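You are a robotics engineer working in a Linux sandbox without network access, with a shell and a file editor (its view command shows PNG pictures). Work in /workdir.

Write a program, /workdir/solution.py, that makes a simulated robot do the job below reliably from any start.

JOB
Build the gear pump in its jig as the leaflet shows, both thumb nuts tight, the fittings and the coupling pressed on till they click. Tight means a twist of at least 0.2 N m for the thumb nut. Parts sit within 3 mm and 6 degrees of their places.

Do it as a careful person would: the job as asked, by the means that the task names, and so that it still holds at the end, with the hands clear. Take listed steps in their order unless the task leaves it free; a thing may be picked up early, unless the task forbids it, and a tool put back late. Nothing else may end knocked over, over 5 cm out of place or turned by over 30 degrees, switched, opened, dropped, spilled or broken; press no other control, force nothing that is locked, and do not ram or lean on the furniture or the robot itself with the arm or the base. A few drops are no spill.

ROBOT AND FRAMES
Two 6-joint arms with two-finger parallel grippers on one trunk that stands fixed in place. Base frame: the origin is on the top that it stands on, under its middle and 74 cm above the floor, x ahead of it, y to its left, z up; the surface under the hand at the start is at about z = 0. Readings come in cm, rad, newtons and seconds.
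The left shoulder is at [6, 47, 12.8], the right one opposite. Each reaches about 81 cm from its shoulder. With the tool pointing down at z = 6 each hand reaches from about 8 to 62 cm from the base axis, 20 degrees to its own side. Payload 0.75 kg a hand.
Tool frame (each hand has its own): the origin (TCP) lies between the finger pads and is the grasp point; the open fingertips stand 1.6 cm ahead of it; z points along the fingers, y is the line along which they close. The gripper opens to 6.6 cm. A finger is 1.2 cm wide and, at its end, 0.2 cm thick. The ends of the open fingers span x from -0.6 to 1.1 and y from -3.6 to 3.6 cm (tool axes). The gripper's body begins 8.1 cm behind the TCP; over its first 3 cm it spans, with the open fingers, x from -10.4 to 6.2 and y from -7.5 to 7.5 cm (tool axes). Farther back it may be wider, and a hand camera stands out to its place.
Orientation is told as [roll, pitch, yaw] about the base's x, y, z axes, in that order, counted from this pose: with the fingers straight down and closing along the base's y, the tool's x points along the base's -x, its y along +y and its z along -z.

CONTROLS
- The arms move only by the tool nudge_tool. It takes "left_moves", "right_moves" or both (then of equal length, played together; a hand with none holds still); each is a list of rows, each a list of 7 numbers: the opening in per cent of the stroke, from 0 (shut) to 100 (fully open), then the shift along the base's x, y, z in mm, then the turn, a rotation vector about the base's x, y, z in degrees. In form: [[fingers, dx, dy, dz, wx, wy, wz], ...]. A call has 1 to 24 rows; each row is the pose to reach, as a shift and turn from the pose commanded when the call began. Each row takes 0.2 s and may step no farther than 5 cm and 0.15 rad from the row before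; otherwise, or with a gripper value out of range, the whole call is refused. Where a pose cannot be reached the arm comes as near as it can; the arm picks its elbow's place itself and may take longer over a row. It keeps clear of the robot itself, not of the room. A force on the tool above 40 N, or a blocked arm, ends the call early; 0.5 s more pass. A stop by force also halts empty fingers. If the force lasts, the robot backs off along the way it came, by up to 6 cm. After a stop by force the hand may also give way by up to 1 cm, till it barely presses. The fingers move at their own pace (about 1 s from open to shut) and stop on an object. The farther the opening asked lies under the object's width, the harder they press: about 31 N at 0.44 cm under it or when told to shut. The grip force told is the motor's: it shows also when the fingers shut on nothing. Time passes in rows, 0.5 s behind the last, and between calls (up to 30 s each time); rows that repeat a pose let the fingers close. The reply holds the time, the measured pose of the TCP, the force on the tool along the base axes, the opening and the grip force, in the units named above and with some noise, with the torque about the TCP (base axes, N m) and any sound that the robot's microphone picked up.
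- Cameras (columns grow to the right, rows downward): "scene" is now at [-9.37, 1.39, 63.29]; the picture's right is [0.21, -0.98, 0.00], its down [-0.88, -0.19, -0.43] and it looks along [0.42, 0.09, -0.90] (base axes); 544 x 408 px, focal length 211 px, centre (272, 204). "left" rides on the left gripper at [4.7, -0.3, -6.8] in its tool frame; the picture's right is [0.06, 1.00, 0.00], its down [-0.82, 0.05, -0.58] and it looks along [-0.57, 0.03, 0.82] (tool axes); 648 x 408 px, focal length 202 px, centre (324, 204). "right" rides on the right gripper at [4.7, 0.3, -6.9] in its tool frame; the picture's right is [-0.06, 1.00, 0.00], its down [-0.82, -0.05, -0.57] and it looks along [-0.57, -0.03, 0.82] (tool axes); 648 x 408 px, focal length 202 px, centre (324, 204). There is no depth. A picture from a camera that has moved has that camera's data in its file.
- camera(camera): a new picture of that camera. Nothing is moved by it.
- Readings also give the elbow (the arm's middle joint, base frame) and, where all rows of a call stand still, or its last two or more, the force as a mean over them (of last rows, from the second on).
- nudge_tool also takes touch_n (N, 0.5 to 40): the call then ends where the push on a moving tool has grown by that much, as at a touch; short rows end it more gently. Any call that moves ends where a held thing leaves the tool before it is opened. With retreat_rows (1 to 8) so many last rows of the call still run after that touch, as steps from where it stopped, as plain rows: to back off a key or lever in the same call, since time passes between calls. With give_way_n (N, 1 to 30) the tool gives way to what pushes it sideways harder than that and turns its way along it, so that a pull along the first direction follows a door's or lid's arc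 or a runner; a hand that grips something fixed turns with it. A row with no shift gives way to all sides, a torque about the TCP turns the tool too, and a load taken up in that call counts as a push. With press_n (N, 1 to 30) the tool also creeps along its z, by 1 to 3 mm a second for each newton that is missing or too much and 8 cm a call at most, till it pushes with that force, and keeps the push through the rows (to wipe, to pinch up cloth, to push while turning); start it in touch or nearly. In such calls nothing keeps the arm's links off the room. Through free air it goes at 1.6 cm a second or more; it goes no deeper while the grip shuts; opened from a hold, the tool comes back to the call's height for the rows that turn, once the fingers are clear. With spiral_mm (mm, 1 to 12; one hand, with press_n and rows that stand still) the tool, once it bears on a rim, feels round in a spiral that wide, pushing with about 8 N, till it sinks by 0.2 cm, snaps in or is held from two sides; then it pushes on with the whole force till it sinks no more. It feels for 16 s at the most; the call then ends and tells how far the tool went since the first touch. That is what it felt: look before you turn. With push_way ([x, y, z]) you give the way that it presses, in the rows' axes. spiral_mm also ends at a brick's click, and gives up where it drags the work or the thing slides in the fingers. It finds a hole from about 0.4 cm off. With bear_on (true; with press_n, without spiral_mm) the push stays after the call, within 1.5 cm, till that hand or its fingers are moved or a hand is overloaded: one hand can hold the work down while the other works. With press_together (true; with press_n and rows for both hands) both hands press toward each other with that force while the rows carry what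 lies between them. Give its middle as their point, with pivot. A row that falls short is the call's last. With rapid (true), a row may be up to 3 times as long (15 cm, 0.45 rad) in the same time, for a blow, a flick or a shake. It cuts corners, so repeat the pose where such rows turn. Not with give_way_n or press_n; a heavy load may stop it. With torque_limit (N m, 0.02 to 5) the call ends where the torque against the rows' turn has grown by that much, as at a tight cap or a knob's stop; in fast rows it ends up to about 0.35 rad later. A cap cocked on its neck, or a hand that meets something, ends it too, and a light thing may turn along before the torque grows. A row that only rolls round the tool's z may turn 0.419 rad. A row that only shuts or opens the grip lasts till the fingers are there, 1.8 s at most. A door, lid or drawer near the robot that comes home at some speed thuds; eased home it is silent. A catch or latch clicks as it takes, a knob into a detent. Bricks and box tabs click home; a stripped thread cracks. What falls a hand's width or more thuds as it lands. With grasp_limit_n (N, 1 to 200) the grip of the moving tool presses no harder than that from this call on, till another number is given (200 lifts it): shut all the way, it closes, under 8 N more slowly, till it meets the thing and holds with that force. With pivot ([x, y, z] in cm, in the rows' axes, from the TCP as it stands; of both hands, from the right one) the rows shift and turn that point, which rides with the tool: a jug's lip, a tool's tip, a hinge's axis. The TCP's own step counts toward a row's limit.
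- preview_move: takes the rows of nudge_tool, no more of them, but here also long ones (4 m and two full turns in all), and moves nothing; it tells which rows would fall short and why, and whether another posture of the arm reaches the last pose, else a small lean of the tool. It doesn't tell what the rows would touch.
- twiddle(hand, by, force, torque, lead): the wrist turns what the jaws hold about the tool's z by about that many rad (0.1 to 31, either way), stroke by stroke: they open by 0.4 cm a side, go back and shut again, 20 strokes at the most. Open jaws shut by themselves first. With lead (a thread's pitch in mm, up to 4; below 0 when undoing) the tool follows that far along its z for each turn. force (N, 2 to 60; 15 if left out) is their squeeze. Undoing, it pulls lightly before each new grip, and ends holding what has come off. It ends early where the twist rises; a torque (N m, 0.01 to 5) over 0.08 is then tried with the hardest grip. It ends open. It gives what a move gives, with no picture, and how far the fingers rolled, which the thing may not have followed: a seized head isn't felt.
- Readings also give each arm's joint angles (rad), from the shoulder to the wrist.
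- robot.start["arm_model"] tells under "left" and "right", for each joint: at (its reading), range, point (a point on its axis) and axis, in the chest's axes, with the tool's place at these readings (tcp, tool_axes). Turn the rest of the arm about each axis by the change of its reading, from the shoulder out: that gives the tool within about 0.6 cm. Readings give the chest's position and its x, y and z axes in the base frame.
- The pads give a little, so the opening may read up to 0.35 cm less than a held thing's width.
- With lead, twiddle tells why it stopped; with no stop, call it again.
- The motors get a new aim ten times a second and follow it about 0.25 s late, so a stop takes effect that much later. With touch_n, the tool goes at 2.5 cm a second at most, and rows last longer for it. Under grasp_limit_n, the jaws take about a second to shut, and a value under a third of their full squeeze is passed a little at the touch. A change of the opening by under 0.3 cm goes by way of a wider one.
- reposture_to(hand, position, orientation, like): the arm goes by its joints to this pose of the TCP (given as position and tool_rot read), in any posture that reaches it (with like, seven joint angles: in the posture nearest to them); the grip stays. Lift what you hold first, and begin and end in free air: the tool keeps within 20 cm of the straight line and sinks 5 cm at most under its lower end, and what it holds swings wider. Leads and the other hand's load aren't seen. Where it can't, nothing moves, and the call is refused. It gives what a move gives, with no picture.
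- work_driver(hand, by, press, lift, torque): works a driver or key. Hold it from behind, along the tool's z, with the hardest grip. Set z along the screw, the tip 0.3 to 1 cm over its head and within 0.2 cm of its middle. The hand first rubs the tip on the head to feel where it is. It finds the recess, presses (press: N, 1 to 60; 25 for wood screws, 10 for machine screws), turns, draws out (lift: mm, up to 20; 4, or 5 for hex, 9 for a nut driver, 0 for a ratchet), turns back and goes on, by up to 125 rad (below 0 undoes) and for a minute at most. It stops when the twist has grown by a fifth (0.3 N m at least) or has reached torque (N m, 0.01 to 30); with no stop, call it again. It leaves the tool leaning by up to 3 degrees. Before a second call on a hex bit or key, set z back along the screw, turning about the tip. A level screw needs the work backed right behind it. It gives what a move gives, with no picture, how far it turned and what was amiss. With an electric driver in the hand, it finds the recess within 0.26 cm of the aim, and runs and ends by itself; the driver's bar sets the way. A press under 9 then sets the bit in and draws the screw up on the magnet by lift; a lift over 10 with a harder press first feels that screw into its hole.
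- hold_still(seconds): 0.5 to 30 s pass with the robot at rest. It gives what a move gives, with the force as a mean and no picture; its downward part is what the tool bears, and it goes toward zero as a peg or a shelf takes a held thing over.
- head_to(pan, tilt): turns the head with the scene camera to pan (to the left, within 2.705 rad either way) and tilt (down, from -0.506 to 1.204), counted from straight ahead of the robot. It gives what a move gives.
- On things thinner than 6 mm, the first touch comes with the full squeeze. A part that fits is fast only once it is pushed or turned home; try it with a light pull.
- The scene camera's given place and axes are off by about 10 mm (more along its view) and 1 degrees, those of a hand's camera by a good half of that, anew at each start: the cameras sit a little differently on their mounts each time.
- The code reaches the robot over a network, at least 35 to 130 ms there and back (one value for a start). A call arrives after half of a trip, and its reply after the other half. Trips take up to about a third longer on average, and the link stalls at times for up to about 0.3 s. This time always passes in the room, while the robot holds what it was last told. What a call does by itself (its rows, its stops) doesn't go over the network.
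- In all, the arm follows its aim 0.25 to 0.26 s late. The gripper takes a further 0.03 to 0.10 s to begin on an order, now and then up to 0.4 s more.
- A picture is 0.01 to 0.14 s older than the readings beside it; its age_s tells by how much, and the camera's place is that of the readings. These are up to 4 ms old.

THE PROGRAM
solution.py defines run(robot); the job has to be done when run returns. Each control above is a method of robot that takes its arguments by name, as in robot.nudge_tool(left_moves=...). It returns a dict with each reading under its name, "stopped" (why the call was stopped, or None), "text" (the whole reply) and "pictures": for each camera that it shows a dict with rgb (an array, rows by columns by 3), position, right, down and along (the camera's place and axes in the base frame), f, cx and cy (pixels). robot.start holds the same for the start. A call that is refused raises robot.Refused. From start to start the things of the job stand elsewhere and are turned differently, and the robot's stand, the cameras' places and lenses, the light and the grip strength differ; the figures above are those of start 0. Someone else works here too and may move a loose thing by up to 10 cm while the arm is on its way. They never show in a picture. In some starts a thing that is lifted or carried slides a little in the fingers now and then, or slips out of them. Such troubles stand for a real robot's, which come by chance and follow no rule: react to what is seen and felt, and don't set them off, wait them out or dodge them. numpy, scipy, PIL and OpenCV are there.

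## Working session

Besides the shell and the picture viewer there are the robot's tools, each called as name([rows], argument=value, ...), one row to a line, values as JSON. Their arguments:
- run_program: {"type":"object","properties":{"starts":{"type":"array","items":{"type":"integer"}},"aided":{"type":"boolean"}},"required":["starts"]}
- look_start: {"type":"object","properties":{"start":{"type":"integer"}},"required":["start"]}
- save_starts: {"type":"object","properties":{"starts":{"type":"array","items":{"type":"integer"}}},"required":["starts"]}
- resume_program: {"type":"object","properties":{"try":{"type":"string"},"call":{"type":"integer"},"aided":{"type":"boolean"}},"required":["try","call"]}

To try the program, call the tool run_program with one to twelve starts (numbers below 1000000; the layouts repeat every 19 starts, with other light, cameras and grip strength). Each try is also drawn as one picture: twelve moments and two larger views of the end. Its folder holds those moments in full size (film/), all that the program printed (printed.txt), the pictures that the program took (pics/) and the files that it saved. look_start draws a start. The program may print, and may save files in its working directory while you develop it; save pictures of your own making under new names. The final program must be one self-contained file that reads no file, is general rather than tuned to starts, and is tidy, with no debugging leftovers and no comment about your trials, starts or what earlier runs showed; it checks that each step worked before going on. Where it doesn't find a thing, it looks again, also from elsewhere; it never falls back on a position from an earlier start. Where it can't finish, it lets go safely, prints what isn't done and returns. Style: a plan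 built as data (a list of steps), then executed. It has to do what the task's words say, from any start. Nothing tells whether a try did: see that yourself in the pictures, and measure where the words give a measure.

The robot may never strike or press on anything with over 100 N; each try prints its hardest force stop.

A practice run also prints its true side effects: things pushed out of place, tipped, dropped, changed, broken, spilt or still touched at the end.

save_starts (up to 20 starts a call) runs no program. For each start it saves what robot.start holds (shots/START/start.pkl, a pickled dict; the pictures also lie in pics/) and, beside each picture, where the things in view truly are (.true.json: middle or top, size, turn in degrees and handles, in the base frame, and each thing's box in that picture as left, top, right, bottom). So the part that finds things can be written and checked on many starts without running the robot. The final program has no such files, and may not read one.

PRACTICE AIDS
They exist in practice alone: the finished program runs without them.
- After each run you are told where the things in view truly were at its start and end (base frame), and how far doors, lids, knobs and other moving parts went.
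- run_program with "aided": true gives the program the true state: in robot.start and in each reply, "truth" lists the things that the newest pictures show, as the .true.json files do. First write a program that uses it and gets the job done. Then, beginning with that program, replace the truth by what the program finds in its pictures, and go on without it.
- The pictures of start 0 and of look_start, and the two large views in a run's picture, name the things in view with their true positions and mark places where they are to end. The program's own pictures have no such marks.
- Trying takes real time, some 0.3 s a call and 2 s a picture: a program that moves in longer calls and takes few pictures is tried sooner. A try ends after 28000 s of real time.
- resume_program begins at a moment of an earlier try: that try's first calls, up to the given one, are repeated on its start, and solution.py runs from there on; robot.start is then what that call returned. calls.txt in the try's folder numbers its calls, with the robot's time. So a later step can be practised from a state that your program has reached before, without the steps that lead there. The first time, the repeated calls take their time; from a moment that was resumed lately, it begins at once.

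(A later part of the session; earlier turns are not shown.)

```bash
cd /workdir; cat dev/src/a_geometry.py dev/src/b_vision.py
```

```text
"""Build the gear pump in its jig.

Lengths are in cm and angles in rad; a pose is a 4x4 matrix. The job is the list PLAN at the
end of this file. Both arms are first calibrated by looking at their own fingers and at the jig;
each part is then found, picked, measured in the hand, fitted and checked with the hand camera.
"""
from contextlib import suppress
from dataclasses import dataclass, replace
from functools import cached_property

import cv2
import numpy as np
from scipy.spatial import ConvexHull
from scipy.spatial.transform import Rotation

X, Y, Z = np.eye(3)
DOWN = np.diag([-1.0, 1.0, -1.0, 1.0])


class Trouble(Exception):
    """Something did not go as it should."""


class Lost(Trouble):
    """A thing is not where it was thought to be."""

    def __init__(self, thing, how="is not where it was"):
        super().__init__(f"the {thing.kind.name} {how}")
        self.thing = thing


class Missing(Exception):
    """The job cannot be finished."""


# ---------------------------------------------------------------- poses

def pose(shift=(0, 0, 0), turn=(0, 0, 0)):
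    shift, turn = np.broadcast_arrays(np.asarray(shift, float), np.asarray(turn, float))
    T = np.zeros(shift.shape[:-1] + (4, 4))
    T[..., :3, :3] = Rotation.from_rotvec(np.array(turn.reshape(-1, 3))).as_matrix().reshape(turn.shape + (3,))
    T[..., :3, 3] = shift
    T[..., 3, 3] = 1
    return T


def about(axis, angle):
    return pose(turn=np.multiply.outer(angle, axis))


def along(axis, length):
    return pose(np.multiply.outer(length, axis))


def inv(T):
    return np.linalg.inv(T)


def origin(T):
    return T[..., :3, 3]


def carry(T, points):
    """Points (n, 3) of the frame or frames T, in the frame that T is given in."""
    return points @ np.swapaxes(T[..., :3, :3], -1, -2) + T[..., None, :3, 3]


def moved(T, change):
    """T shifted by change[:3] and turned about its own origin by change[3:], in outer axes."""
    change = np.asarray(change, float)
    result = pose(turn=change[..., 3:]) @ T
    result[..., :3, 3] = origin(T) + change[..., :3]
    return result


def gap(A, B):
    """The change that takes A to B."""
    turn = B[..., :3, :3] @ np.swapaxes(A[..., :3, :3], -1, -2)
    turn = Rotation.from_matrix(turn.reshape(-1, 3, 3)).as_rotvec().reshape(turn.shape[:-1])
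    return np.concatenate([origin(B) - origin(A), turn], -1)


def norm(v):
    return np.sqrt(np.einsum("...i,...i", v, v))


def unit(v):
    return v / np.maximum(norm(v), 1e-9)[..., None]


def heading(T):
    return np.arctan2(T[1, 0], T[0, 0])


def tilt(T):
    return np.arccos(np.clip(T[..., 2, 2], -1, 1))


def wrapped(angle, period=2 * np.pi):
    return (angle + period / 2) % period - period / 2


def circle(radius, z=0.0, centre=(0, 0), count=16):
    a = (np.arange(count) + 0.5) * 2 * np.pi / count
    return np.c_[centre[0] + radius * np.cos(a), centre[1] + radius * np.sin(a), np.full(count, z)]


def lattice(*axes):
    return np.stack(np.meshgrid(*axes, indexing="ij"), -1).reshape(-1, len(axes)).astype(float)


# ---------------------------------------------------------------- shapes

class Solid:
    """A convex body, as the planes that bound it."""

    def __init__(self, corners):
        self.corners = np.asarray(corners, float)
        planes = np.unique(ConvexHull(self.corners).equations.round(6), axis=0)
        self.normals, self.offsets = planes[:, :3], planes[:, 3]
        self.centre = self.corners.mean(0)
        self.radius = norm(self.corners - self.centre).max()

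    def distance(self, points):
        return (points @ self.normals.T + self.offsets).max(-1)

    def hides(self, points, eye, margin):
        """Which of the points cannot be seen from eye for this body, grown by margin."""
        start = points @ self.normals.T + self.offsets - margin
        rate = (eye - points) @ self.normals.T
        cut = -start / np.where(np.abs(rate) < 1e-9, 1e-9, rate)
        enter = np.where(rate <= -1e-9, cut, 0).max(1)
        leave = np.where(rate > -1e-9, cut, 1).min(1)
        return np.maximum(enter, 0) < np.minimum(leave, 1)


class Shape:
    """What a thing looks like (edges) and what room it takes (solids), in its own frame.

    An edge's side is +1 where the thing is lighter than what lies beyond the edge, -1 where it
    is darker and 0 where that is not known. Edges run anticlockwise as seen from above. One with
    a rim of +1 (upper) or -1 (lower) counts only where it is an outline; it may be rounded.
    """

    def __init__(self, spacing=0.15):
        self.spacing = spacing
        self.edges = np.zeros((0, 9))
        self.walls = []
        self.solids = []

    def add(self, points, ways, side, rim, rounding):
        ways = np.broadcast_to(ways, points.shape)
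        self.edges = np.r_[self.edges, np.c_[points, ways, np.tile([side, rim, rounding], (len(points), 1))]]
        return self

    def line(self, a, b, side=0, trim=0.0, rim=0, rounding=0.0):
        a, b = np.array(a, float), np.array(b, float)
        way, length = unit(b - a), norm(b - a) - 2 * trim
        count = max(1, round(length / self.spacing))
        return self.add(a + np.outer(trim + (np.arange(count) + 0.5) * length / count, way), way, side, rim, rounding)

    def ring(self, radius, z, centre=(0, 0), side=0, rim=0, rounding=0.0):
        points = circle(radius, z, centre, max(16, round(2 * np.pi * radius / self.spacing)))
        return self.add(points, np.cross(Z, unit(points - [*centre, z])), side, rim, rounding)

    def frame(self, half_x, half_y, z, side=0, rim=0, centre=(0, 0), trim=0.5):
        corners = list(np.array([(1, -1, 0), (1, 1, 0), (-1, 1, 0), (-1, -1, 0)]) * (half_x, half_y, 0) + (*centre, z))
        for a, b in zip(corners, corners[1:] + corners[:1]):
            self.line(a, b, side, trim, rim)
        return self

    def box(self, half_x, half_y, low, high, centre=(0, 0)):
        self.solids.append(Solid(lattice((-half_x, half_x), (-half_y, half_y), (low, high)) + (*centre, 0)))
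        return self

    def post(self, radius, low, high, centre=(0, 0), rounding=0.0):
        levels = [(radius - rounding, low), (radius, low + rounding), (radius, high - rounding), (radius - rounding, high)]
        self.solids.append(Solid(np.concatenate([circle(r, z, centre) for r, z in levels])))
        return self

    def drum(self, radius, low, high, rounding=0.0, side=0, ends=(-1, 1)):
        """A post with its outline."""
        for end in ends:
            z = high - rounding if end > 0 else low + rounding
            self.ring(radius - rounding, z, side=side, rim=end, rounding=rounding)
        self.walls.append((radius, low + rounding, high - rounding, side))
        return self.post(radius, low, high, rounding=rounding)

    def join(self, other, T, edges=True):
        if edges:
            self.edges = np.r_[self.edges, np.c_[carry(T, other.edges[:, :3]), other.edges[:, 3:6] @ T[:3, :3].T, other.edges[:, 6:]]]
        self.solids += [Solid(carry(T, solid.corners)) for solid in other.solids]
        return self

    @property
    def corners(self):
        return np.concatenate([solid.corners for solid in self.solids])

    def outline(self, eye):
        """Points, directions and sides of the edges that show from eye."""
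        points, ways, sides, rims, roundings = np.split(self.edges, [3, 6, 7, 8], 1)
        sight, out = eye - points, np.cross(ways, Z)
        shown = (rims[:, 0] == 0) | (rims[:, 0] * sight[:, 2] * (sight * out).sum(1) < 0)
        bulge = unit(np.cross(ways, sight))
        bulge *= np.sign((bulge * (out + rims * Z)).sum(1, keepdims=True))
        edges = [np.c_[points + roundings * bulge, ways * np.sign(sight[:, 2:]), sides][shown]]
        toward = eye * [1, 1, 0]
        for radius, low, high, side in self.walls:
            if norm(toward) > 1.5 * radius:
                heights = np.arange(low + 0.1, high - 0.05, self.spacing)
                for sign in (1, -1):
                    out = about(Z, sign * np.arccos(radius / norm(toward)))[:3, :3] @ unit(toward)
                    edges.append(np.c_[radius * out + np.outer(heights, Z), np.tile([0, 0, sign, side], (len(heights), 1))])
        edges = np.concatenate(edges)
        for solid in self.solids:
            edges = edges[~solid.hides(edges[:, :3], eye, -0.02)]
        return edges[:, :3], edges[:, 3:6], edges[:, 6]

    def distance(self, points):
        return np.min([solid.distance(points) for solid in self.solids], 0)


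def fingers(opening):
    """Both fingers in the tool frame: the edges at their tips and what they hide."""
    shape = Shape(0.15)
    for sign in (1, -1):
        def placed(points):
            return (np.array(points) + [0, opening / 2, 0]) * [1, sign, 1]
        front, tip, heel, back = placed(FINGER_EDGE)
        for a, b, trim in ((front, tip, 0.35), (tip, heel, 0.22), (heel, back, 0.25)):
            shape.line(*(b, a)[::sign], side=-1, trim=trim)
        shape.solids += [Solid(placed(FINGER_BLADE)), Solid(placed(FINGER_ROOT))]
    return shape


FINGER_EDGE = [(1.58, 1.835, -2), (0.8, 0.05, 1.97), (-0.16, -0.01, 1.81), (-1.57, 0.385, -2)]
FINGER_BLADE = FINGER_EDGE + [(2.3, 0.75, -5.5), (2.25, 3.3, -5.5), (-2.9, 0.75, -5.5), (-2.9, 3.1, -5.5)]
FINGER_ROOT = [(1.8, 0.55, -2.9), (1.8, 2.3, -2.9), (3.3, 0.6, -4), (3.3, 2.9, -4), (3.8, 0.8, -5.2), (3.8, 3.3, -5.2),
               (3, 0.8, -9), (3, 3.3, -9), (-2.9, 0.75, -5.5), (-2.9, 3.3, -5.5), (-2.9, 0.8, -9), (-2.9, 3.3, -9)]


# ---------------------------------------------------------------- pictures

def camera_pose(picture):
    u, _, vt = np.linalg.svd(np.array([picture["right"], picture["down"], picture["along"]], float).T)
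    T = pose(picture["position"])
    T[:3, :3] = u @ vt
    return T


def ramp(values, low, high):
    return np.clip((values - low) / (high - low), 0, 1)


def unhidden(points, eye, things):
    """Which of the points show from eye past these (shape, pose) pairs."""
    clear, sights = np.ones(len(points), bool), unit(points - eye)
    for shape, T in things:
        local = carry(inv(T), np.r_[points, [eye]])
        for solid in shape.solids:
            toward = T[:3, :3] @ (solid.centre - local[-1])
            near = clear & ((sights @ toward) ** 2 > toward @ toward - (solid.radius + 0.1) ** 2)
            if near.any():
                clear[near] = ~solid.hides(local[:-1][near], local[-1], 0.04)
    return clear


class View:
    """A picture, the camera's pose, and the (shape, pose) pairs that may be in the way."""

    def __init__(self, picture, camera, blockers=()):
        self.rgb = np.asarray(picture["rgb"])
        self.image = cv2.GaussianBlur(self.rgb.astype(np.float32), (0, 0), 0.7)
        self.focal = picture["f"]
        self.centre = np.array([picture["cx"], picture["cy"]]) - 0.5
        self.camera = camera
        self.blockers = list(blockers)

    @cached_property
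    def paints(self):
        """How much each pixel looks like each paint (up to 255), with the mat's colour as the measure."""
        pixels = self.project(lattice(np.arange(0, 50, 0.5), np.arange(-40, 40, 0.5), [0]))
        column, row = np.unique(pixels[self.inside(pixels)].astype(int), axis=0).T
        colours = self.image[row, column] + 8
        warmth = np.log(colours[:, 0] / colours[:, 2])
        colours = colours[(warmth < -0.12) & (warmth > -0.6) & (colours[:, 1] > 50)]
        mat = np.median(colours, 0) if len(colours) > 30 else np.array([110, 127, 147])
        red, green, blue = np.moveaxis((self.image + 8) / mat * [0.865, 1, 1.155], -1, 0).astype(np.float32)
        warmth, light = np.log(red / blue), np.log((red + green + blue) / 3)
        hue, warm = (green - blue) / np.maximum(red - blue, 1e-3) + green / red, ramp(warmth, 0.17, 0.45)
        grey = ramp(warmth, -0.21, -0.11) * (1 - warm)

        def tinted(low, high):
            return warm * ramp(hue, low - 0.09, low + 0.09) * ramp(hue, high + 0.09, high - 0.09)
        paints = {"blue": ramp(warmth, -0.42, -0.62), "red": tinted(0, 0.78), "orange": tinted(0.78, 1.16),
                  "bronze": tinted(1.13, 1.43), "brass": tinted(1.4, 2.1), "steel": grey * ramp(light, -0.6, -0.25),
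                  "white": grey * ramp(light, 0.05, 0.35), "mat": ramp(np.abs(warmth + 0.29), 0.17, 0.08), "warm": warm,
                  "black": ramp(light, -0.45, -0.8) * (1 - warm) * ramp(warmth, -0.45, -0.3)}
        return {name: (255 * values).astype(np.uint8) for name, values in paints.items()}

    @cached_property
    def grain(self):
        """For each pixel, the way that the colour changes (as twice its angle), nearly full from a faint edge on."""
        across, down = (cv2.Sobel(self.image, -1, *order, scale=1 / 8) for order in ((1, 0), (0, 1)))
        grain = np.stack([(across ** 2 - down ** 2).sum(2), 2 * (across * down).sum(2)], -1)
        return grain / (norm(grain)[..., None] + FAINT ** 2)

    def covered(self, things, margin):
        """The pixels that these (shape, pose) pairs cover, grown by a margin in pixels."""
        mask = np.zeros(self.image.shape[:2], np.uint8)
        for shape, T in things:
            for solid in shape.solids:
                local = carry(inv(self.camera) @ T, solid.corners)
                ahead, behind = local[local[:, 2] > 0.5], local[local[:, 2] <= 0.5]
                shares = (ahead[:, None, 2:] - 0.5) / (ahead[:, None, 2:] - behind[:, 2:])
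                local = np.r_[ahead, (ahead[:, None] + shares * (behind - ahead[:, None])).reshape(-1, 3)]
                if len(local):
                    cv2.fillConvexPoly(mask, cv2.convexHull(np.rint(self.project(carry(self.camera, local))).astype(np.int32)), 1)
        return cv2.dilate(mask, np.ones((2 * margin + 1,) * 2, np.uint8)) > 0

    def overlook(self, things):
        """Take no more notice of the edges of these (shape, pose) pairs."""
        mask = np.ones(self.image.shape[:2], np.uint8)
        for shape, T in things:
            points, ways, _ = shape.outline(origin(inv(T) @ self.camera))
            pixels = self.project(carry(T, np.r_[points, points + shape.spacing / 2 * ways]))
            for pixel in np.rint(pixels[self.inside(pixels, 0)]).astype(int).tolist():
                cv2.circle(mask, pixel, 2, 0, -1)
        self.grain = self.grain * mask[..., None]
        return self

    def project(self, points):
        local = (points - origin(self.camera)) @ self.camera[:3, :3]
        return local[..., :2] / np.maximum(local[..., 2:], 0.1) * self.focal + self.centre

    def inside(self, pixels, border=4):
        column, row, (height, width) = pixels[..., 0], pixels[..., 1], self.image.shape[:2]
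        return (column > border) & (row > border) & (column < width - 1 - border) & (row < height - 1 - border)

    def sees(self, points, others=()):
        return self.inside(self.project(points)) & unhidden(points, origin(self.camera), [*self.blockers, *others])

    def read(self, image, pixels):
        """The image's nearest values at any array of pixels; 0 outside of it."""
        column, row = np.moveaxis(np.rint(pixels).astype(int), -1, 0)
        height, width = image.shape[:2]
        inside = self.inside(pixels, 0)
        return image[row.clip(0, height - 1), column.clip(0, width - 1)] * (inside if image.ndim == 2 else inside[..., None])

    def trace(self, T, points, ways):
        """Edge points as pixels, with their outward normals and how much of their length shows."""
        pixels = self.project(carry(T, points))
        tangents = self.project(carry(T, points + 0.01 * ways)) - pixels
        lengths = norm(tangents)
        return pixels, unit(tangents)[..., ::-1] * [-1, 1], lengths / lengths.max(-1, keepdims=True).clip(1e-9)

    def match(self, shape, T, reach, others=()):
        """For each edge point in sight: the point, the nearest edge in the picture, its normal, strength and share."""
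        points, ways, sides = shape.outline(origin(inv(T) @ self.camera))
        clear = self.sees(carry(T, points), others)
        points, ways, sides = points[clear], ways[clear], sides[clear]
        if not len(points):
            return points, np.zeros((0, 2)), np.zeros((0, 2)), np.zeros(0), np.zeros(0)
        pixels, normals, shares = self.trace(T, points, ways)
        steps = np.arange(-reach - 1, reach + 1.01, 0.5)
        grid = (pixels[:, None] + normals[:, None] * steps[:, None]).astype(np.float32)
        profile = cv2.remap(self.image, grid[..., 0], grid[..., 1], cv2.INTER_CUBIC, borderMode=cv2.BORDER_REPLICATE)
        change = profile[:, 2:] - profile[:, :-2]
        slope = norm(change) * (change.sum(2) * sides[:, None] <= 0)
        middle, steps = slope[:, 1:-1], steps[2:-2]
        peaks = middle * (middle >= slope[:, :-2]) * (middle >= slope[:, 2:])
        rows, best = np.arange(len(points)), np.argmax(np.sqrt(peaks) * np.exp(-0.5 * (steps / reach) ** 2), 1)
        a, b, c = (slope[rows, best + k] for k in range(3))
        offsets = steps[best] + 0.5 * np.clip(0.5 * (a - c) / np.minimum(a - 2 * b + c, -1e-6), -1, 1)
        offsets += GLARE * change[rows, best + 1].sum(1) / np.maximum(b * 3 ** 0.5, 1e-6)
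        return points, pixels + normals * offsets[:, None], normals, peaks[rows, best], shares


GLARE = 0.15        # pixels by which a light face seems to reach beyond its edge
SWELL = 0.2         # pixels by which all edges of a thing may seem to lie farther out or in
FAINT = 5.0         # the weakest change of colour per pixel that counts as an edge


@dataclass
class Fit:
    pose: np.ndarray
    covariance: np.ndarray
    information: np.ndarray     # what the edges alone tell of the pose
    support: float              # the share of the edges in sight that were found in place
    count: int                  # how many edge points were in sight
    merit: float = 0.0          # how like the thing the pictures are: over 1 where it stands out well


def spread(shift, turn, axes=np.eye(4)):
    """The covariance of a pose, from standard deviations along and about the given axes."""
    return turned(np.diag(np.r_[np.broadcast_to(shift, 3), np.broadcast_to(turn, 3)] ** 2), axes)


def turned(covariance, T):
    """The covariance of a pose given in T's axes, in the axes that T is given in."""
    R = np.kron(np.eye(2), T[:3, :3])
    return R @ covariance @ R.T


def pivoted(covariance, T, point):
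    """The covariance of the pose T, from that of its shift and turn about one of its points."""
    lever = np.eye(6)
    lever[:3, 3:] = np.cross(np.eye(3), T[:3, :3] @ point)
    return lever @ covariance @ lever.T


def best_of(fits):
    return max(fits, key=lambda found: found.merit)


def fit(views, shape, expected, covariance, start=None, reaches=(4, 3, 2, 1.5), others=()):
    """The pose near the expected one at which the shape's edges lie on those in the pictures."""
    T, prior = expected if start is None else start, inv(covariance)
    for reach in reaches:
        matches = [view.match(shape, T, reach, others) for view in views]
        strength, lengths = (np.concatenate([match[k] for match in matches]) for k in (3, 4))
        swell = 0.0
        for scale in (reach / 2, reach / 3, reach / 4):
            misses, slopes = [], []
            for view, (points, pixels, normals, *_) in zip(views, matches):
                world = carry(T, points)
                local = carry(inv(view.camera), world)
                depth = np.maximum(local[:, 2:], 0.1)
                pull = np.c_[normals, -(normals * local[:, :2] / depth).sum(1)] * view.focal / depth
                pull = pull @ view.camera[:3, :3].T
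                misses.append(((pixels - view.project(world)) * normals).sum(1))
                slopes.append(np.c_[pull, np.cross(world - origin(T), pull)])
            misses, slopes = np.concatenate(misses), np.concatenate(slopes)
            weights = (strength > FAINT) * np.minimum(strength / 20, 1) * lengths / (1 + ((misses - swell) / scale) ** 2) / 0.6 ** 2
            shares = weights / (weights.sum() + SWELL ** -2)
            weighted = (slopes - shares @ slopes).T * weights
            information = weighted @ slopes
            step = np.linalg.solve(information + prior, weighted @ misses + prior @ gap(T, expected))
            T, swell = moved(T, step), shares @ (misses - slopes @ step)
    found = (strength > FAINT) & (np.abs(misses) < 0.7)
    return Fit(T, inv(information + prior), information, found @ lengths / max(lengths.sum(), 1e-9), len(found))


def climb(score, expected, covariance, count=400):
    """The pose that scores best, by ever narrower sampling round the expected one."""
    random, root = np.random.default_rng(0), np.linalg.cholesky(covariance)
    best = np.zeros((1, 6))
    for width, size in ((1.2, count), (0.5, count // 2), (0.25, 300), (0.12, 200), (0.06, 100)):
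        draws = np.r_[best, best[random.integers(len(best), size=size)] + random.normal(size=(size, 6)) * width]
        scores = score(moved(expected, draws @ root.T)) - 0.004 * (draws ** 2).sum(1)
        best = draws[np.argsort(-scores)[:8]]
    return moved(expected, root @ best[0])


def contrast(view, shape, T, width):
    """A score for poses near T: how far the edges with a known side show it, that many pixels out."""
    points, ways, sides = shape.outline(origin(inv(T) @ view.camera))
    chosen = np.flatnonzero(view.sees(carry(T, points)) & (sides != 0))
    chosen = chosen[::max(1, len(chosen) // 120)]
    points, ways, sides = points[chosen], ways[chosen], sides[chosen]
    light = cv2.GaussianBlur(np.log(view.image.sum(2) + 30), (0, 0), width / 2)

    def score(poses):
        pixels, normals, _ = view.trace(poses, points, ways)
        out = normals * width
        steps = (view.read(light, pixels - out) - view.read(light, pixels + out)) * view.inside(pixels, width + 1)
        return np.clip(steps * sides, -0.5, 0.5).sum(-1) / max(len(points), 1)
    return score


def likeness(view, kind, T, blur, others=()):
    """A score for poses near T: how well the picture's edges and paints agree with the kind's."""
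    eye = origin(inv(T) @ view.camera)
    points, ways, _ = kind.shape.outline(eye)
    chosen = np.flatnonzero(view.sees(carry(T, points), others))
    shown = min(len(chosen) / max(0.3 * len(points), 1), 1)
    chosen = chosen[np.random.default_rng(0).permutation(len(chosen))[:90]]
    points, ways, grain = points[chosen], ways[chosen], cv2.GaussianBlur(view.grain, (0, 0), blur)
    marks = kind.silhouette(eye) if kind.marks and tilt(T) > 0.3 and kind.turns > 2 else kind.marks
    marks = [(paint, spots[view.sees(carry(T, spots), others)], weight) for paint, spots, weight in marks]

    def score(poses):
        total = np.zeros(len(poses))
        if len(points):
            pixels, normals, lengths = view.trace(poses, points, ways)
            doubled = np.stack([normals[..., 0] ** 2 - normals[..., 1] ** 2, 2 * normals[..., 0] * normals[..., 1]], -1)
            total += ((view.read(grain, pixels) * doubled).sum(-1) * lengths).sum(-1) / lengths.sum(-1)
        for paint, spots, weight in marks:
            if len(spots):
                painted = view.read(view.paints[paint], view.project(carry(poses, spots))).mean(-1) / 255
                total += (0.6 if weight > 0 else 0.3) * weight * painted
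        return shown * total
    return score


def joint_likeness(views, kind, T, blur, others=()):
    scores = [likeness(view, kind, T, blur, others) for view in views]
    return lambda poses: np.mean([score(poses) for score in scores], 0)


def recognise(views, kind, expected, covariance, others=()):
    """Search for a thing round its expected pose. Returns its fit, with how like it the pictures are there."""
    reach = np.sqrt(covariance[:3, :3].trace()) * views[0].focal / norm(origin(expected) - origin(views[0].camera))
    score = joint_likeness(views, kind, expected, np.clip(reach / 6, 1, 2.5), others)
    start = climb(score, expected, covariance, int(np.clip(150 * reach, 400, 2000)))
    found = fit(views, kind.shape, expected, covariance, start, (3, 2, 1.5), others)
    found.merit = joint_likeness(views, kind, found.pose, 0.8, others)(found.pose[None])[0]
    return found
```

```bash
cd /workdir; cat dev/src/c_parts.py dev/src/d_arm.py dev/src/e_bench.py
```

```text
# ---------------------------------------------------------------- the things on the bench

STUDS = [(0, 5.4), (0, -5.4)]
DOWEL_HOLES = [(1.6, 3.9), (1.6, -3.9)]
DRIVE_HOLE, IDLER_HOLE = (0, 1.52), (0, -1.52)
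INLET_PORT, OUTLET_PORT = (-1.8, 0), (1.8, 0)
PLATE_TOP, BASE_TOP, HOUSING_TOP, COVER_TOP, STUD_TOP = 0.8, 3.0, 4.5, 5.7, 6.7
TOOTH = np.pi / 6


def jig_shape():
    """The jig with the pump's base in it. The dowel holes lie toward x."""
    shape = Shape(0.3).box(5, 11, 0, PLATE_TOP).box(2.7, 6.7, PLATE_TOP, BASE_TOP)
    shape.frame(5, 11, PLATE_TOP, side=-1, rim=1).frame(5, 11, 0, side=-1).frame(2.7, 6.7, BASE_TOP, side=1)
    shape.box(2, 7.95, PLATE_TOP, 2)
    for sign in (1, -1):
        shape.box(3.95, 1.2, PLATE_TOP, 2, (0, 4.8 * sign)).post(0.6, PLATE_TOP, 1.3, (0, 9.7 * sign))
    for centre in STUDS:
        shape.post(0.42, BASE_TOP, STUD_TOP, centre)
    for centre in DOWEL_HOLES:
        shape.ring(0.49, BASE_TOP, centre, side=-1)
    for centre in (DRIVE_HOLE, IDLER_HOLE):
        shape.ring(0.59, BASE_TOP, centre, side=-1)
    return shape


def gear_shape(low):
    shape, top = Shape().post(1.75, low, low + 1.4), low + 1.4
    flank = np.array([(1.14, -0.17, top), (1.45, -0.18, top), (1.75, -0.05, top)])
    corners = carry(about(Z, TOOTH * np.arange(12)), np.r_[flank, flank[::-1] * [1, -1, 1]]).reshape(-1, 3)
    for index in range(72):
        if index % 6 != 2:
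            shape.line(corners[index - 72], corners[index - 71], side=1)
    return shape


def plate_shape(height):
    shape = Shape(0.2).box(2.7, 6.7, 0, height).frame(2.7, 6.7, height).frame(2.7, 6.7, 0)
    for centres, radius in ((STUDS, 0.53), (DOWEL_HOLES, 0.49)):
        for centre in centres:
            shape.ring(radius, height, centre)
    return shape


def housing_shape():
    shape = plate_shape(1.5)
    for centre in (DRIVE_HOLE, IDLER_HOLE):
        rim = Shape(0.2).ring(1.82, 1.5, centre).edges
        shape.edges = np.r_[shape.edges, rim[rim[:, 1] * centre[1] > 0.6]]
    return shape


def cover_shape():
    return plate_shape(1.2).ring(0.87, 1.2, DRIVE_HOLE).ring(0.59, 1.2, IDLER_HOLE).ring(0.56, 1.2, INLET_PORT)


def fitting_shape(stub):
    return Shape().drum(0.65, 0.8, 3.1, 0.18).drum(stub, 0, 0.9, 0.05, ends=[-1]).ring(0.42, 3.1)


def collar_shape(radius, neck, height, hole):
    shape = Shape().drum(radius, neck, height, 0.05, ends=[-1]).drum(0.8, 0, neck + 0.1, 0.05, ends=[-1])
    return shape.ring(radius - 0.02, height).ring(hole, height, side=-1).ring(hole, 0, side=-1)


def rest_shape():
    shape, rib = Shape().box(4.5, 1.8, 0, 0.4).frame(4.5, 1.8, 0.4, side=1), Shape().box(0.6, 1.8, 0, 1.2)
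    return shape.join(rib, pose(2.6 * X)).join(rib, pose(-2.6 * X))


def hull(corners, spacing=1.0):
    shape = Shape(spacing)
    shape.solids.append(Solid(corners))
    return shape


def leaflet_shape():
    """The leaflet on its stand. Its origin is at the middle of its near edge."""
    face = np.array([(0, 21, 0.2), (0, -21, 0.2), (12.5, -21, 26.5), (12.5, 21, 26.5)])
    shape = hull(np.r_[face, lattice((0, 19.3), (-21, 21), [0])])
    for a, b in zip(face, np.roll(face, 1, 0)):
        shape.line(b, a, trim=1)
    return shape


def hand_points(opening):
    """Points all over the gripper, in the tool frame."""
    points = [lattice((-3.2, 0, 3.2), np.linspace(-7.5, 7.5, 7), (-8.1, -11.5)),
              lattice((3.5, 6.3), (-1.3, 1.3), (-5.8, -8.5)),
              lattice((-10.4, -8, -5), (-2.5, 0, 2.5), (-10, -12.5, -15)),
              circle(3.5, -16, count=8), circle(3.5, -21, count=8)]
    for z in (1.85, 1.4, 0.9, 0.3, -0.4, -1.2, -2, -3, -4, -5.5):
        back, front, inner, outer = (np.interp(-z, (-1.9, 2, 4, 5.5), values) for values in (
            (-0.2, -1.6, -2.3, -2.9), (0.8, 1.6, 3.3, 3.8), (0, 0.4, 0.6, 0.75), (0.2, 1.85, 2.8, 3.3)))
        sides = opening / 2 + np.linspace(inner, outer, 2 if z > 0 else 3)
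        points.append(lattice(np.linspace(back, front, 4), np.r_[sides, -sides], [z]))
    return np.concatenate(points)


def clearance(poses, points, obstacles, enough=4.0):
    """For each pose, how far the points that it carries stay from the (shape, pose) obstacles."""
    world = carry(poses, points)
    least = np.full(world.shape[:-1], float(enough))
    for shape, T in obstacles:
        corners = carry(T, shape.corners)
        near = ((world > corners.min(0) - enough) & (world < corners.max(0) + enough)).all(-1)
        if near.any():
            least[near] = np.minimum(least[near], shape.distance(carry(inv(T), world[near])))
    return least.min(-1)


def round_marks(paint, z, inner, outer):
    """Paint that shows on these circles, and not on those."""
    return [(paint, np.concatenate([circle(radius, z, count=12) for radius in radii]), weight)
            for radii, weight in ((inner, 1), (outer, -1))]


def border(half_x, half_y, z, centre=(0, 0)):
    return Shape(min(half_x, half_y, 2) / 2).frame(half_x, half_y, z, centre=centre, trim=0).edges[:, :3]


def box_marks(paint, half_x, half_y, z, weight=1.0):
    return [(paint, border(half_x - 0.5, half_y - 0.5, z), weight), (paint, border(half_x + 0.8, half_y + 0.8, z), -weight)]


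@dataclass(eq=False)
class Kind:
    """A sort of thing. Its frame has its origin under its middle and z up, as it is fitted."""
    name: str
    shape: Shape
    marks: list                 # (paint, points at one height, weight)
    turns: int = 24             # in how many ways round it is the same; 24 if it is round
    width: float = 0.0          # between the fingers
    grip: float = 0.0           # how high on it they pinch
    bearings: tuple = (0,)      # how the tool may be turned to it about z
    steepest: float = 0.53      # how far the tool may lean
    pinch: tuple = (0.3, 0, 1.55)   # where the fingers hold it, in the tool frame
    flips: bool = False         # whether it is the same upside down

    def __post_init__(self):
        self.pinch = np.array(self.pinch)
        self.radius, self.height = norm(self.shape.corners[:, :2]).max(), self.shape.corners[:, 2].max()
        self.spins = about(Z, np.arange(self.turns) * 2 * np.pi / self.turns)
        self.round = self.turns == 24
        self.middle = np.array([0, 0, self.height / 2])
        self.flip = pose(self.height * Z, np.pi * X)
        self.lying = pose(self.radius * Z, np.pi / 2 * Y) @ pose(-self.middle)

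    def silhouette(self, eye):
        """Marks for any pose: its paint within its outline as seen from eye, and not just outside."""
        core, halo = [], []
        for solid in self.shape.solids:
            centre, spokes = solid.centre, solid.corners[::3] - solid.centre
            core += [centre + 0.75 * spokes, centre + spokes * [0.6, 0.6, 0.25]]
            halo += [centre + spokes + 0.5 * np.sign(spokes) * Z, centre + spokes * [1, 1, 0.5] + 0.5 * unit(spokes * [1, 1, 0])]
        halo = np.concatenate(halo)
        free = ~np.any([solid.hides(2 * halo - eye, eye, 0.25) for solid in self.shape.solids], 0)
        return [(self.marks[0][0], np.concatenate(core), 1), (self.marks[0][0], halo[free], -1)]

    def bare(self):
        """This kind as told by its edges alone; between the fingers its paint is in their shade."""
        return replace(self, marks=[])

    def blot(self):
        """This kind with marks by which it shows on a chart however it lies."""
        if self.turns < 12:
            return self
        size = np.hypot(self.radius, self.height / 2)
        return replace(self, marks=round_marks(self.marks[0][0], min(self.radius, self.height / 2), [0.7 * self.radius], [size + 0.7]))

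    def attitudes(self):
        """Poses, with its middle at the origin, that come near any way in which it may have landed."""
        yaws = about(Z, np.arange(24) * np.pi / 12)
        if self.turns < 12:
            turns = [yaws @ pose(turn=lean) for lean in 0.3 * np.array([0 * X, X, -X, Y, -Y])]
        else:
            slants = np.pi / 6 * np.arange(1, 4 if self.flips else 6)
            turns = [about(Z, [0] if self.round else TOOTH * np.arange(3) / 3)] + [yaws[::2] @ about(Y, slant) for slant in slants]
            turns += [] if self.flips else [about(Y, [np.pi])]
        return np.concatenate(turns) @ pose(-self.middle)


@dataclass(eq=False)
class Thing:
    kind: Kind
    pose: np.ndarray            # on the bench, or in the tool frame while it is held
    doubt: np.ndarray           # the covariance of that pose
    fitted: bool = False


MAST = hull(np.r_[circle(2.8, 12), circle(2.8, 50, (-10, 0))]).post(5.5, 0, 3).post(4.3, 0, 14)
ARM_FOOT = Shape().post(12, 0, 2.5).post(8, 0, 16)
JIG = jig_shape()
STAND = Kind("jig", JIG, box_marks("black", 5, 11, PLATE_TOP, 0.7) + box_marks("steel", 2.7, 6.7, BASE_TOP, 0.3), 2)
LEAFLET = Kind("leaflet", leaflet_shape(),
               [("steel", lattice([0.4], range(-20, 21), [0.7]), 0.6), ("steel", lattice([0.4], (-23, -22, 22, 23), [0.7]), -0.2),
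                ("mat", lattice([-0.8], range(-20, 21), [0]), 0.4)], 1)
CARTON = Kind("carton", Shape(0.7).box(7, 10, 0, 11).frame(7, 10, 11).frame(7, 10, 0),
              box_marks("warm", 7, 10, 11, 0.6) + box_marks("warm", 7, 10, 0.5, 0.4), 2)
SHAFT_BLOCK = Kind("shaft block", Shape().box(8.8, 2.3, 0, 1.8).frame(8.8, 2.3, 1.8, side=1), box_marks("white", 8.8, 2.3, 1.8), 2)
FITTING_BLOCK = Kind("fitting block", Shape().box(7, 2.3, 0, 1.8).frame(7, 2.3, 1.8, side=1), box_marks("white", 7, 2.3, 1.8), 2)
REST = Kind("ribbed rest", rest_shape(), box_marks("white", 4.5, 1.8, 0.5), 2)

CROSSWISE = (np.pi / 2, -np.pi / 2)
LABELS = [("red", border(0.3, 0.6, 1.2, (1.8, -1.9)), 0.5), ("blue", border(0.3, 0.5, 1.2, (-1.8, -1.8)), 0.3)]
AXLE = Kind("idler axle", Shape().drum(0.5, 0, 3.8, 0.15).ring(0.38, 3.79, side=1), round_marks("steel", 3.8, [0.2], [1.1]), 24, 1.0, 2.7, flips=True)
DOWEL = Kind("dowel", Shape().drum(0.4, 0, 3.6, 0.12, side=-1), round_marks("black", 3.2, [0.2], [1.1]), 24, 0.8, 2.6, flips=True)
DRIVE_GEAR = Kind("drive gear", gear_shape(1.1).drum(0.5, 0, 6.2, 0.15), round_marks("steel", 2.5, [0.8, 1.1], [2.3]), 12, 1.0, 4.6, (0, TOOTH / 2))
IDLER_GEAR = Kind("idler gear", gear_shape(0).ring(0.52, 1.4, side=-1), round_marks("bronze", 1.4, [0.9, 1.3], [2.3]), 12, 3.4, 0.7, (TOOTH / 2,), 0.36, flips=True)
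HOUSING = Kind("housing", housing_shape(), box_marks("blue", 2.7, 6.7, 1.5), 1, 5.4, 0.75, CROSSWISE)
COVER = Kind("cover", cover_shape(), box_marks("steel", 2.7, 6.7, 1.2, 0.6) + LABELS, 1, 5.4, 0.6, CROSSWISE)
WASHER = Kind("washer", Shape().drum(1.0, 0, 0.3, 0.05).ring(0.46, 0.3), round_marks("steel", 0.3, [0.75], [1.5]), 24, 2.0, 0.1, steepest=0.36, flips=True)
BUSH = Kind("bush", collar_shape(1.1, 1.0, 2.0, 0.52), round_marks("bronze", 2.0, [0.8], [1.8]), 24, 2.2, 1.5)
NUT = Kind("thumb nut", collar_shape(1.33, 1.2, 2.4, 0.44), round_marks("brass", 2.4, [0.9], [2.0]), 24, 2.66, 1.8, steepest=0.05, pinch=(0, 0, 1.1))
INLET = Kind("inlet fitting", fitting_shape(0.49), round_marks("blue", 2.3, [0.45], [1.4]), 24, 1.3, 2.2)
OUTLET = Kind("outlet fitting", fitting_shape(0.39), round_marks("red", 2.3, [0.45], [1.4]), 24, 1.3, 2.2)
COUPLING = Kind("coupling", Shape().drum(1.24, 0, 3.0, 0.09).ring(0.54, 0, side=-1), round_marks("orange", 3.0, [0.4, 0.9], [2.0]), 24, 2.5, 2.2)
STOCK = [LEAFLET, CARTON, HOUSING, SHAFT_BLOCK, FITTING_BLOCK, COVER, REST, NUT, NUT, COUPLING, BUSH, IDLER_GEAR,
         INLET, OUTLET, DOWEL, DOWEL, WASHER, WASHER, DRIVE_GEAR, AXLE]     # the easiest to tell come first
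HOLDERS = {DOWEL: (SHAFT_BLOCK, lattice((-6.6, -2.6, 2.6, 6.6), [0], [0.5])), WASHER: (REST, lattice((-2.6, 2.6), [0], [1.2]))}


# ---------------------------------------------------------------- an arm

JOINT_LOW = np.array([-2.9, -1.2, 0.28, -2.0, 0.35, -2.95])
JOINT_HIGH = np.array([2.9, 1.35, 2.75, 2.0, 2.14, 2.95])
STIFFNESS = np.array([290, 290, 400, 40, 40, 40])    # N m per rad
ERROR_SPREAD = np.r_[[0.04] * 6, [0.25] * 3, [0.01] * 3, [0.08] * 3, [0.006] * 3]
STROKE = 6.6


class Arm:
    """One arm with its gripper and camera.

    Joint values are: heading, upper arm, elbow, forearm roll, wrist pitch, tool roll, as read.
    `errors` (joint zeros, shoulder pose, tool pose) turn these into the true pose of the tool.
    """

    def __init__(self, robot, side):
        self.robot, self.side = robot, side
        model = robot.start["arm_model"][side]
        points = np.array(model["point"] + [model["tcp"]])[[1, 3, 5, 7]]
        self.shoulder = points[0] + robot.start["chest position"]
        self.links = norm(np.diff(points, axis=0))
        self.errors, self.offsets = np.zeros(18), [np.zeros(6)]
        self.grip, self.load, self.heard = 100.0, None, ""
        self.take(robot.start)
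        self.lose_aim()
        self.lens = robot.start["pictures"][side]
        self.told_mount = inv(self.told) @ camera_pose(self.lens)
        self.mount = self.told_mount

    def chain(self, q):
        a, b, c, d, e, f = np.moveaxis(q, -1, 0)
        upper, fore, hand = (along(Z, length) for length in self.links)
        return (pose(self.shoulder) @ about(Z, a) @ about(Y, b) @ upper @ about(Y, c) @ fore
                @ about(Z, d) @ about(Y, e) @ about(Z, f) @ hand)

    def unchain(self, T):
        upper, fore, hand = self.links
        wrist = origin(T) - hand * T[..., :3, 2] - self.shoulder
        a = np.arctan2(wrist[..., 1], wrist[..., 0])
        c = np.arccos(np.clip((norm(wrist) ** 2 - upper ** 2 - fore ** 2) / (2 * upper * fore), -1, 1))
        b = np.arctan2(norm(wrist[..., :2]), wrist[..., 2]) - np.arctan2(fore * np.sin(c), upper + fore * np.cos(c))
        M = about(Y, -b - c) @ about(Z, -a) @ T
        return np.stack([a, b, c, np.arctan2(M[..., 1, 2], M[..., 0, 2]), tilt(M), np.arctan2(M[..., 2, 1], -M[..., 2, 0])], -1)

    def footing(self, errors):
        return pose(self.shoulder + errors[6:9], errors[9:12]) @ pose(-self.shoulder)

    def tool_at(self, q, errors=None):
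        errors = self.errors if errors is None else errors
        return self.footing(errors) @ self.chain(q + errors[:6]) @ pose(errors[12:15], errors[15:])

    def joints_for(self, T):
        errors = self.errors
        return self.unchain(inv(self.footing(errors)) @ T @ inv(pose(errors[12:15], errors[15:]))) - errors[:6]

    def room(self, q):
        """How far the joints stay from their limits; below 0 where the arm cannot go."""
        room = np.minimum(q - JOINT_LOW, JOINT_HIGH - q).min(-1)
        return np.minimum(room, q[..., 2] + self.errors[2] - 0.2)

    def friction(self, q):
        """How far each joint's aim leads it before it moves; the shoulder's grows with the reach."""
        reach = self.links[0] * np.sin(q[1]) + self.links[1] * np.sin(q[1] + q[2])
        return np.array([2.5, np.interp(reach, (16, 38, 56), (9, 18, 21)), 5, 2.5, 3.5, 3]) * 1e-3

    @property
    def tool(self):
        return self.tool_at(self.joints)

    def take(self, reply):
        T = pose(reply[self.side + "_position"])
        T[:3, :3] = Rotation.from_euler("xyz", reply[self.side + "_tool_rot"]).as_matrix()
< truncated lines 298-337 >
...ep[3:]) / 0.14)) + 2)[1:])
        self.ways = ways
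        return all(self.send(np.array(aims[first:first + 24]), **options) for first in range(1, len(aims), 24))

    def swing(self, *goals):
        """Go by the joints through these values, easing into the last."""
        path, start = [], self.joints
        for goal in goals:
            poses = self.chain(np.linspace(start, goal, 9))
            steps = gap(poses[:-1], poses[1:])
            count = int(8 * max(norm(steps[:, :3]).max() / 4.2, norm(steps[:, 3:]).max() / 0.13)) + 1
            path += list(np.linspace(start, goal, count + 1)[1:])
            start = goal
        last = path[-2] if len(path) > 1 else self.joints
        return self.follow(path[:-1] + [last + share * (start - last) for share in (0.65, 0.9, 1)])

    def line(self, goal, pace=1.5, **options):
        """Go straight to this true pose, by at most pace per row."""
        start = self.tool
        change = gap(start, goal)
        count = int(max(norm(change[:3]) / pace, norm(change[3:]) / 0.1)) + 1
        shares = np.r_[np.arange(1, count), count - 0.3, count] / count
        return self.follow(self.joints_for(moved(start, np.outer(shares, change))), **options)

    def trim(self, goal, point, within, drop=0.0):
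        """Bring a point of the tool over where goal has it, and down by drop, by the joints that can be trusted with it."""
        spot, scale = pose(point), 1 / np.array([within, within, 0.1 if drop else 0.3, 0.015, 0.015, 0.012])
        here, choices = self.tool @ spot, lattice(*[(0, 1)] * 6)[1:]
        wanted = (gap(here, goal @ spot) * [1, 1, 0, 1, 1, 1] - np.r_[drop * Z, 0, 0, 0]) * scale
        slopes = (gap(here, self.tool_at(self.joints + 1e-4 * np.eye(6)) @ spot) / 1e-4 * scale).T
        steps = np.linalg.pinv(slopes * choices[:, None]) @ wanted
        steps /= np.maximum(np.abs(steps).max(1, keepdims=True) / 0.15, 1)
        ways = np.where((np.arange(6) == 1) & (drop > 0), 1, self.ways)
        doubt = choices * (0.001 + 0.4 * self.friction(self.joints) * np.abs(np.sign(steps) - ways))
        misses = gap(here, self.tool_at(self.joints + steps) @ spot) * scale - wanted
        cost = (misses ** 2).sum(1) + doubt ** 2 @ (slopes ** 2).sum(0)
        shares = (0.35, 0.7, 0.92, 1) if drop > 0.35 else (0.7, 1)
        return self.follow(self.joints + np.outer(shares, steps[np.argmin(cost)]))

    def settle(self, goal, point, within=0.05, tries=3):
        """Trim till a point of the tool is over where goal has it. Returns its miss."""
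        for attempt in range(tries + 1):
            miss = gap(self.tool @ pose(point), goal @ pose(point))
            if attempt == tries or max(norm(miss[:2]) / within, norm(miss[3:]) / 0.016) < 1:
                return miss
            self.trim(goal, point, within)

    def lower(self, goal, point, stride=0.7, push=0.55):
        """Go down to goal in steps, or till the aim is that far beyond what holds the tool up.

        Returns how far above goal the point stays.
        """
        def height():
            return gap(goal @ pose(point), self.tool @ pose(point))[2]
        rest, owed, left = self.aim - self.joints, 0.0, height()
        while left > 0.08 and owed < push:
            step = 0.3 if owed else min(left, stride)
            going = self.trim(self.tool if owed else goal, point, 0.05, step)
            progress, left = left - height(), height()
            if not going:
                return left
            owed = owed + step - progress if progress < 0.5 * step else 0.0
            rest = rest if owed else self.aim - self.joints
        if owed:
            self.shove(self.joints + rest - self.aim)
        return left

    def roll(self, angle, pace, **options):
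        """Turn the last joint alone to that angle, by at most pace per row. False if cut short."""
        aims = np.linspace(self.aim, np.r_[self.aim[:5], angle], int(abs(angle - self.aim[5]) / pace) + 2)[1:]
        self.ways[5] = np.sign(angle - self.aim[5])
        return all(self.send(aims[first:first + 24], **options) for first in range(0, len(aims), 24))

    def shove(self, change):
        """Move the aim by this change of the joints, whether or not the arm can follow."""
        return self.send(self.aim + np.outer((0.5, 1), change))

    def bend(self, force, point):
        """How far the aim must lead the joints for a point of the tool to press down with that force."""
        heights = origin(self.tool_at(self.joints + 1e-4 * np.eye(7, 6)) @ pose(point))[:, 2]
        return -force * (heights[:6] - heights[6]) / 1e-2 / STIFFNESS

    def set_opening(self, width):
        self.grip = float(np.clip(100 * width / STROKE, 0, 100))
        self.shove(np.zeros(6))

    def look(self):
        picture = self.robot.camera(camera=self.side)["pictures"][self.side]
        told = camera_pose(picture) @ inv(self.told_mount)
        self.offsets.append(gap(pose(), inv(self.told) @ told))
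        self.joints = self.unchain(told)
        view = View(picture, pose(), [(fingers(self.opening), pose())])
        view.joints = self.joints
        return self.place(view)

    def place(self, view):
        """Give one of this arm's views its pose, by what is now known of the arm's errors."""
        tool = self.tool_at(view.joints)
        view.camera, view.blockers = tool @ self.mount, [(shape, tool) for shape, _ in view.blockers]
        return view

    def field(self):
        """The camera's view in the tool frame, past the open fingers."""
        return View(self.lens, self.mount, [(fingers(STROKE), pose())])

    def find_mount(self, pictures):
        """Learn where the camera truly sits from pictures of the open fingers."""
        views, shape = [View(picture, self.told_mount) for picture in pictures], fingers(STROKE)
        shape.solids, covariance = [], spread((0.45, 0.4, 0.6), 0.007)
        scores = [contrast(view, shape, pose(), 2.5) for view in views]
        start = climb(lambda poses: np.mean([score(poses) for score in scores], 0), pose(), covariance)
        found = fit(views, shape, pose(), covariance, start, (6, 4, 3, 2, 1.5))
        self.mount = inv(found.pose) @ self.told_mount
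        return found.support > 0.6


# ---------------------------------------------------------------- the bench

class Bench:
    """The robot's arms and what it knows of the things before it."""

    def __init__(self, robot):
        self.robot = robot
        self.arms = [Arm(robot, side) for side in ("left", "right")]
        self.furniture = [(MAST, pose())] + [(ARM_FOOT, pose(arm.shoulder * [1, 1, 0])) for arm in self.arms]
        self.random = np.random.default_rng(0)
        self.jig = pose()
        self.sightings = []
        self.letdowns = []      # the kinds and places of things that were not to be had where they seemed to be
        self.things = []        # all that stands or lies about; what an arm holds is its load

    def obstacles(self, but=None):
        return self.furniture + [(JIG, self.jig)] + [(thing.kind.shape, thing.pose) for thing in self.things if thing is not but]

    # ------------------------------------------------------------ getting about

    def raised(self, arm, q, height, nearer=0):
        """Joints that hold the tool as q does but that high, and nearer to the shoulder by that much or as need be."""
        T = arm.tool_at(q)
        inward = unit((arm.shoulder - origin(T)) * [1, 1, 0])
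        poses = pose(Z * max(0, height - T[2, 3]) + np.outer(nearer + np.arange(14), inward)) @ T
        options = arm.joints_for(poses)
        good = (arm.room(options) > 0) & (np.abs(options[:, 5] - q[5]) < 1)
        return options[np.argmax(good)] if good.any() else q

    def travel(self, arm, goal):
        """Go to these joint values by the shortest of a few routes that keeps clear of everything."""
        arm.fix_aim()
        points = hand_points(max(arm.opening, arm.grip * STROKE / 100))[::2]
        points = np.r_[points, carry(arm.load.pose, arm.load.kind.shape.corners)] if arm.load else points
        obstacles, start = self.obstacles(), arm.joints

        def leeway(joints):
            poses = arm.tool_at(joints)
            return np.minimum(clearance(poses, points, obstacles), carry(poses, points)[..., 2].min(-1))

        routes = [[goal]]
        for height in (12, 16, 21):
            up, over = self.raised(arm, start, height), self.raised(arm, goal, height)
            middle = (up + over) / 2
            inner = arm.joints_for(pose(np.r_[24, arm.shoulder[1] * 0.4, height + 3]) @ DOWN)
            routes += [[up, goal], [over, goal], [up, over, goal], [up, np.r_[inner[:5], middle[5]], over, goal]]
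        ends, merits = leeway(np.array([start, goal])), []
        for route in routes:
            stops = [start, *route]
            joints = np.concatenate([np.linspace(a, b, 3 + int(25 * np.abs(b - a).max())) for a, b in zip(stops, stops[1:])])
            way = origin(arm.tool_at(joints))
            wanted = np.minimum(ends[0] + 0.3 * norm(way - way[0]), ends[1] + 0.3 * norm(way - way[-1])) - 0.2
            merits.append((leeway(joints) - np.minimum(wanted, 3)).min())
            if merits[-1] >= 0:
                break
        if not arm.swing(*routes[np.argmax(merits)]):
            raise Trouble(f"the {arm.side} arm was stopped on its way")

    def park(self, arm):
        goal = arm.joints_for(pose((33, arm.shoulder[1], 25)) @ DOWN)
        if np.abs(goal - arm.joints)[:5].max() > 0.15:
            self.travel(arm, np.r_[goal[:5], np.clip(arm.joints[5], -1.6, 1.6)])

    def take_turn(self, arm):
        for other in self.arms:
            if other is not arm:
                self.park(other)
        return arm

    def vantages(self, arm, places, marks=None, room=4.5):
        """Joints that hold the open hand at these places, turned at random, with room about it and the marks in sight."""
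        leans, yaws = self.random.uniform(-0.4, 0.4, places.shape) * [1, 1, 0], self.random.uniform(-np.pi, np.pi, len(places))
        poses = pose(places, leans) @ about(Z, yaws) @ DOWN
        joints = arm.joints_for(poses)
        keep = (arm.room(joints) > 0.05) & (np.abs(joints[:, 3]) < 0.7)
        if marks is not None:
            seen = arm.field().sees(carry(inv(poses), marks).reshape(-1, 3))
            keep &= seen.reshape(len(poses), -1).mean(1) > 0.9
        keep[keep] = clearance(poses[keep], hand_points(STROKE)[::2], self.obstacles(), room + 0.5) > room
        return joints[keep]

    def look_from(self, arm, joints):
        self.take_turn(arm).grip = 100.0
        self.travel(arm, joints)
        return arm.look()

    # ------------------------------------------------------------ calibration

    def jig_misses(self, arm, joints, seen, values):
        """How far the jig, seen from the tool at these joints, lies from where the values have it."""
        return gap(pose((*values[18:20], 0), Z * values[20]), arm.tool_at(joints, values[:18]) @ seen)

    def jig_slopes(self, arm, joints, seen):
        values = np.r_[arm.errors, self.jig[:2, 3], heading(self.jig)]
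        misses = self.jig_misses(arm, joints, seen, values)
        slopes = [self.jig_misses(arm, joints, seen, values + 1e-5 * step) - misses for step in np.eye(21)]
        return misses, np.stack(slopes, -1) / 1e-5

    def learn(self, arm, view, found):
        """Add a sighting of the jig and work out both arms' errors and the jig's place anew."""
        blur = spread(0.05, 0.002)
        weight = inv(np.eye(6) + found.information @ blur) @ found.information
        self.sightings.append((arm, view.joints, inv(view.camera @ inv(arm.mount)) @ found.pose, weight))
        prior = np.r_[ERROR_SPREAD, ERROR_SPREAD, 3, 3, 0.3] ** -2.0
        for _ in range(3):
            normal = np.diag(prior)
            pull = -prior * np.r_[self.arms[0].errors, self.arms[1].errors, 0, 0, 0]
            for index, each in enumerate(self.arms):
                own = [sighting[1:] for sighting in self.sightings if sighting[0] is each]
                if own:
                    joints, seen, weights = map(np.array, zip(*own))
                    misses, slopes = self.jig_slopes(each, joints, seen)
                    weights = weights / (1 + np.einsum("ni,nij,nj->n", misses, weights, misses) / 30)[:, None, None] ** (_ > 1)
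                    columns = np.r_[18 * index + np.arange(18), 36, 37, 38]
                    normal[np.ix_(columns, columns)] += np.einsum("nia,nij,njb->ab", slopes, weights, slopes, optimize=True)
                    pull[columns] -= np.einsum("nia,nij,nj->a", slopes, weights, misses)
            change = np.linalg.solve(normal, pull)
            for index, each in enumerate(self.arms):
                each.errors = each.errors + change[18 * index:18 * index + 18]
            self.jig = moved(self.jig, np.r_[change[36:38], 0, 0, 0, change[38]])
        self.covariance = inv(normal)

    def doubt(self, arm):
        """The covariance of this arm's errors and of the jig's place."""
        if not self.sightings:
            return np.diag(np.r_[ERROR_SPREAD, 1.5, 1.5, 0.05] ** 2)
        columns = np.r_[18 * self.arms.index(arm) + np.arange(18), 36, 37, 38]
        return self.covariance[np.ix_(columns, columns)]

    def calibrate(self, arm, looks=7):
        """Look at the jig from the places that tell most about the arm's errors. Returns the views."""
        shifts = self.random.uniform((-24, -30, 13), (10, 30, 22), (2500, 3))
        marks = carry(self.jig, lattice((-4, 0, 4), (-9, -3, 3, 9), [1.5]))
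        joints, views = self.vantages(self.take_turn(arm), origin(self.jig) + shifts[norm(shifts) < 30], marks), []
        blur, done = spread(0.08, 0.004), 0
        for _ in range(2 * looks):
            poses = arm.tool_at(joints)
            slopes = self.jig_slopes(arm, joints, inv(poses) @ self.jig)[1]
            gain = np.linalg.slogdet(slopes @ self.doubt(arm) @ np.swapaxes(slopes, 1, 2) + blur)[1]
            gain -= 0.25 * np.abs(joints - arm.joints).max(1)
            if not done:
                gain = -norm((origin(poses @ arm.mount) - origin(self.jig))[:, :2])
            choice = np.argmax(gain)
            view, joints = self.look_from(arm, joints[choice]), np.delete(joints, choice, 0)
            slopes = self.jig_slopes(arm, view.joints, inv(arm.tool) @ self.jig)[1]
            covariance = slopes @ self.doubt(arm) @ slopes.T + 2 * blur
            start = climb(contrast(view, JIG, self.jig, 6 if not done else 3), self.jig, covariance, count=400 if done else 1500)
            found = fit([view], JIG, self.jig, 4 * covariance, start, (6, 4, 3, 2, 1.5))
            if found.support > 0.55 and found.count > 100:
                self.learn(arm, view, found)
                views.append(view)
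                done += 1
            if done == looks:
                return views
        raise Trouble(f"the {arm.side} camera could not make out the jig")
```

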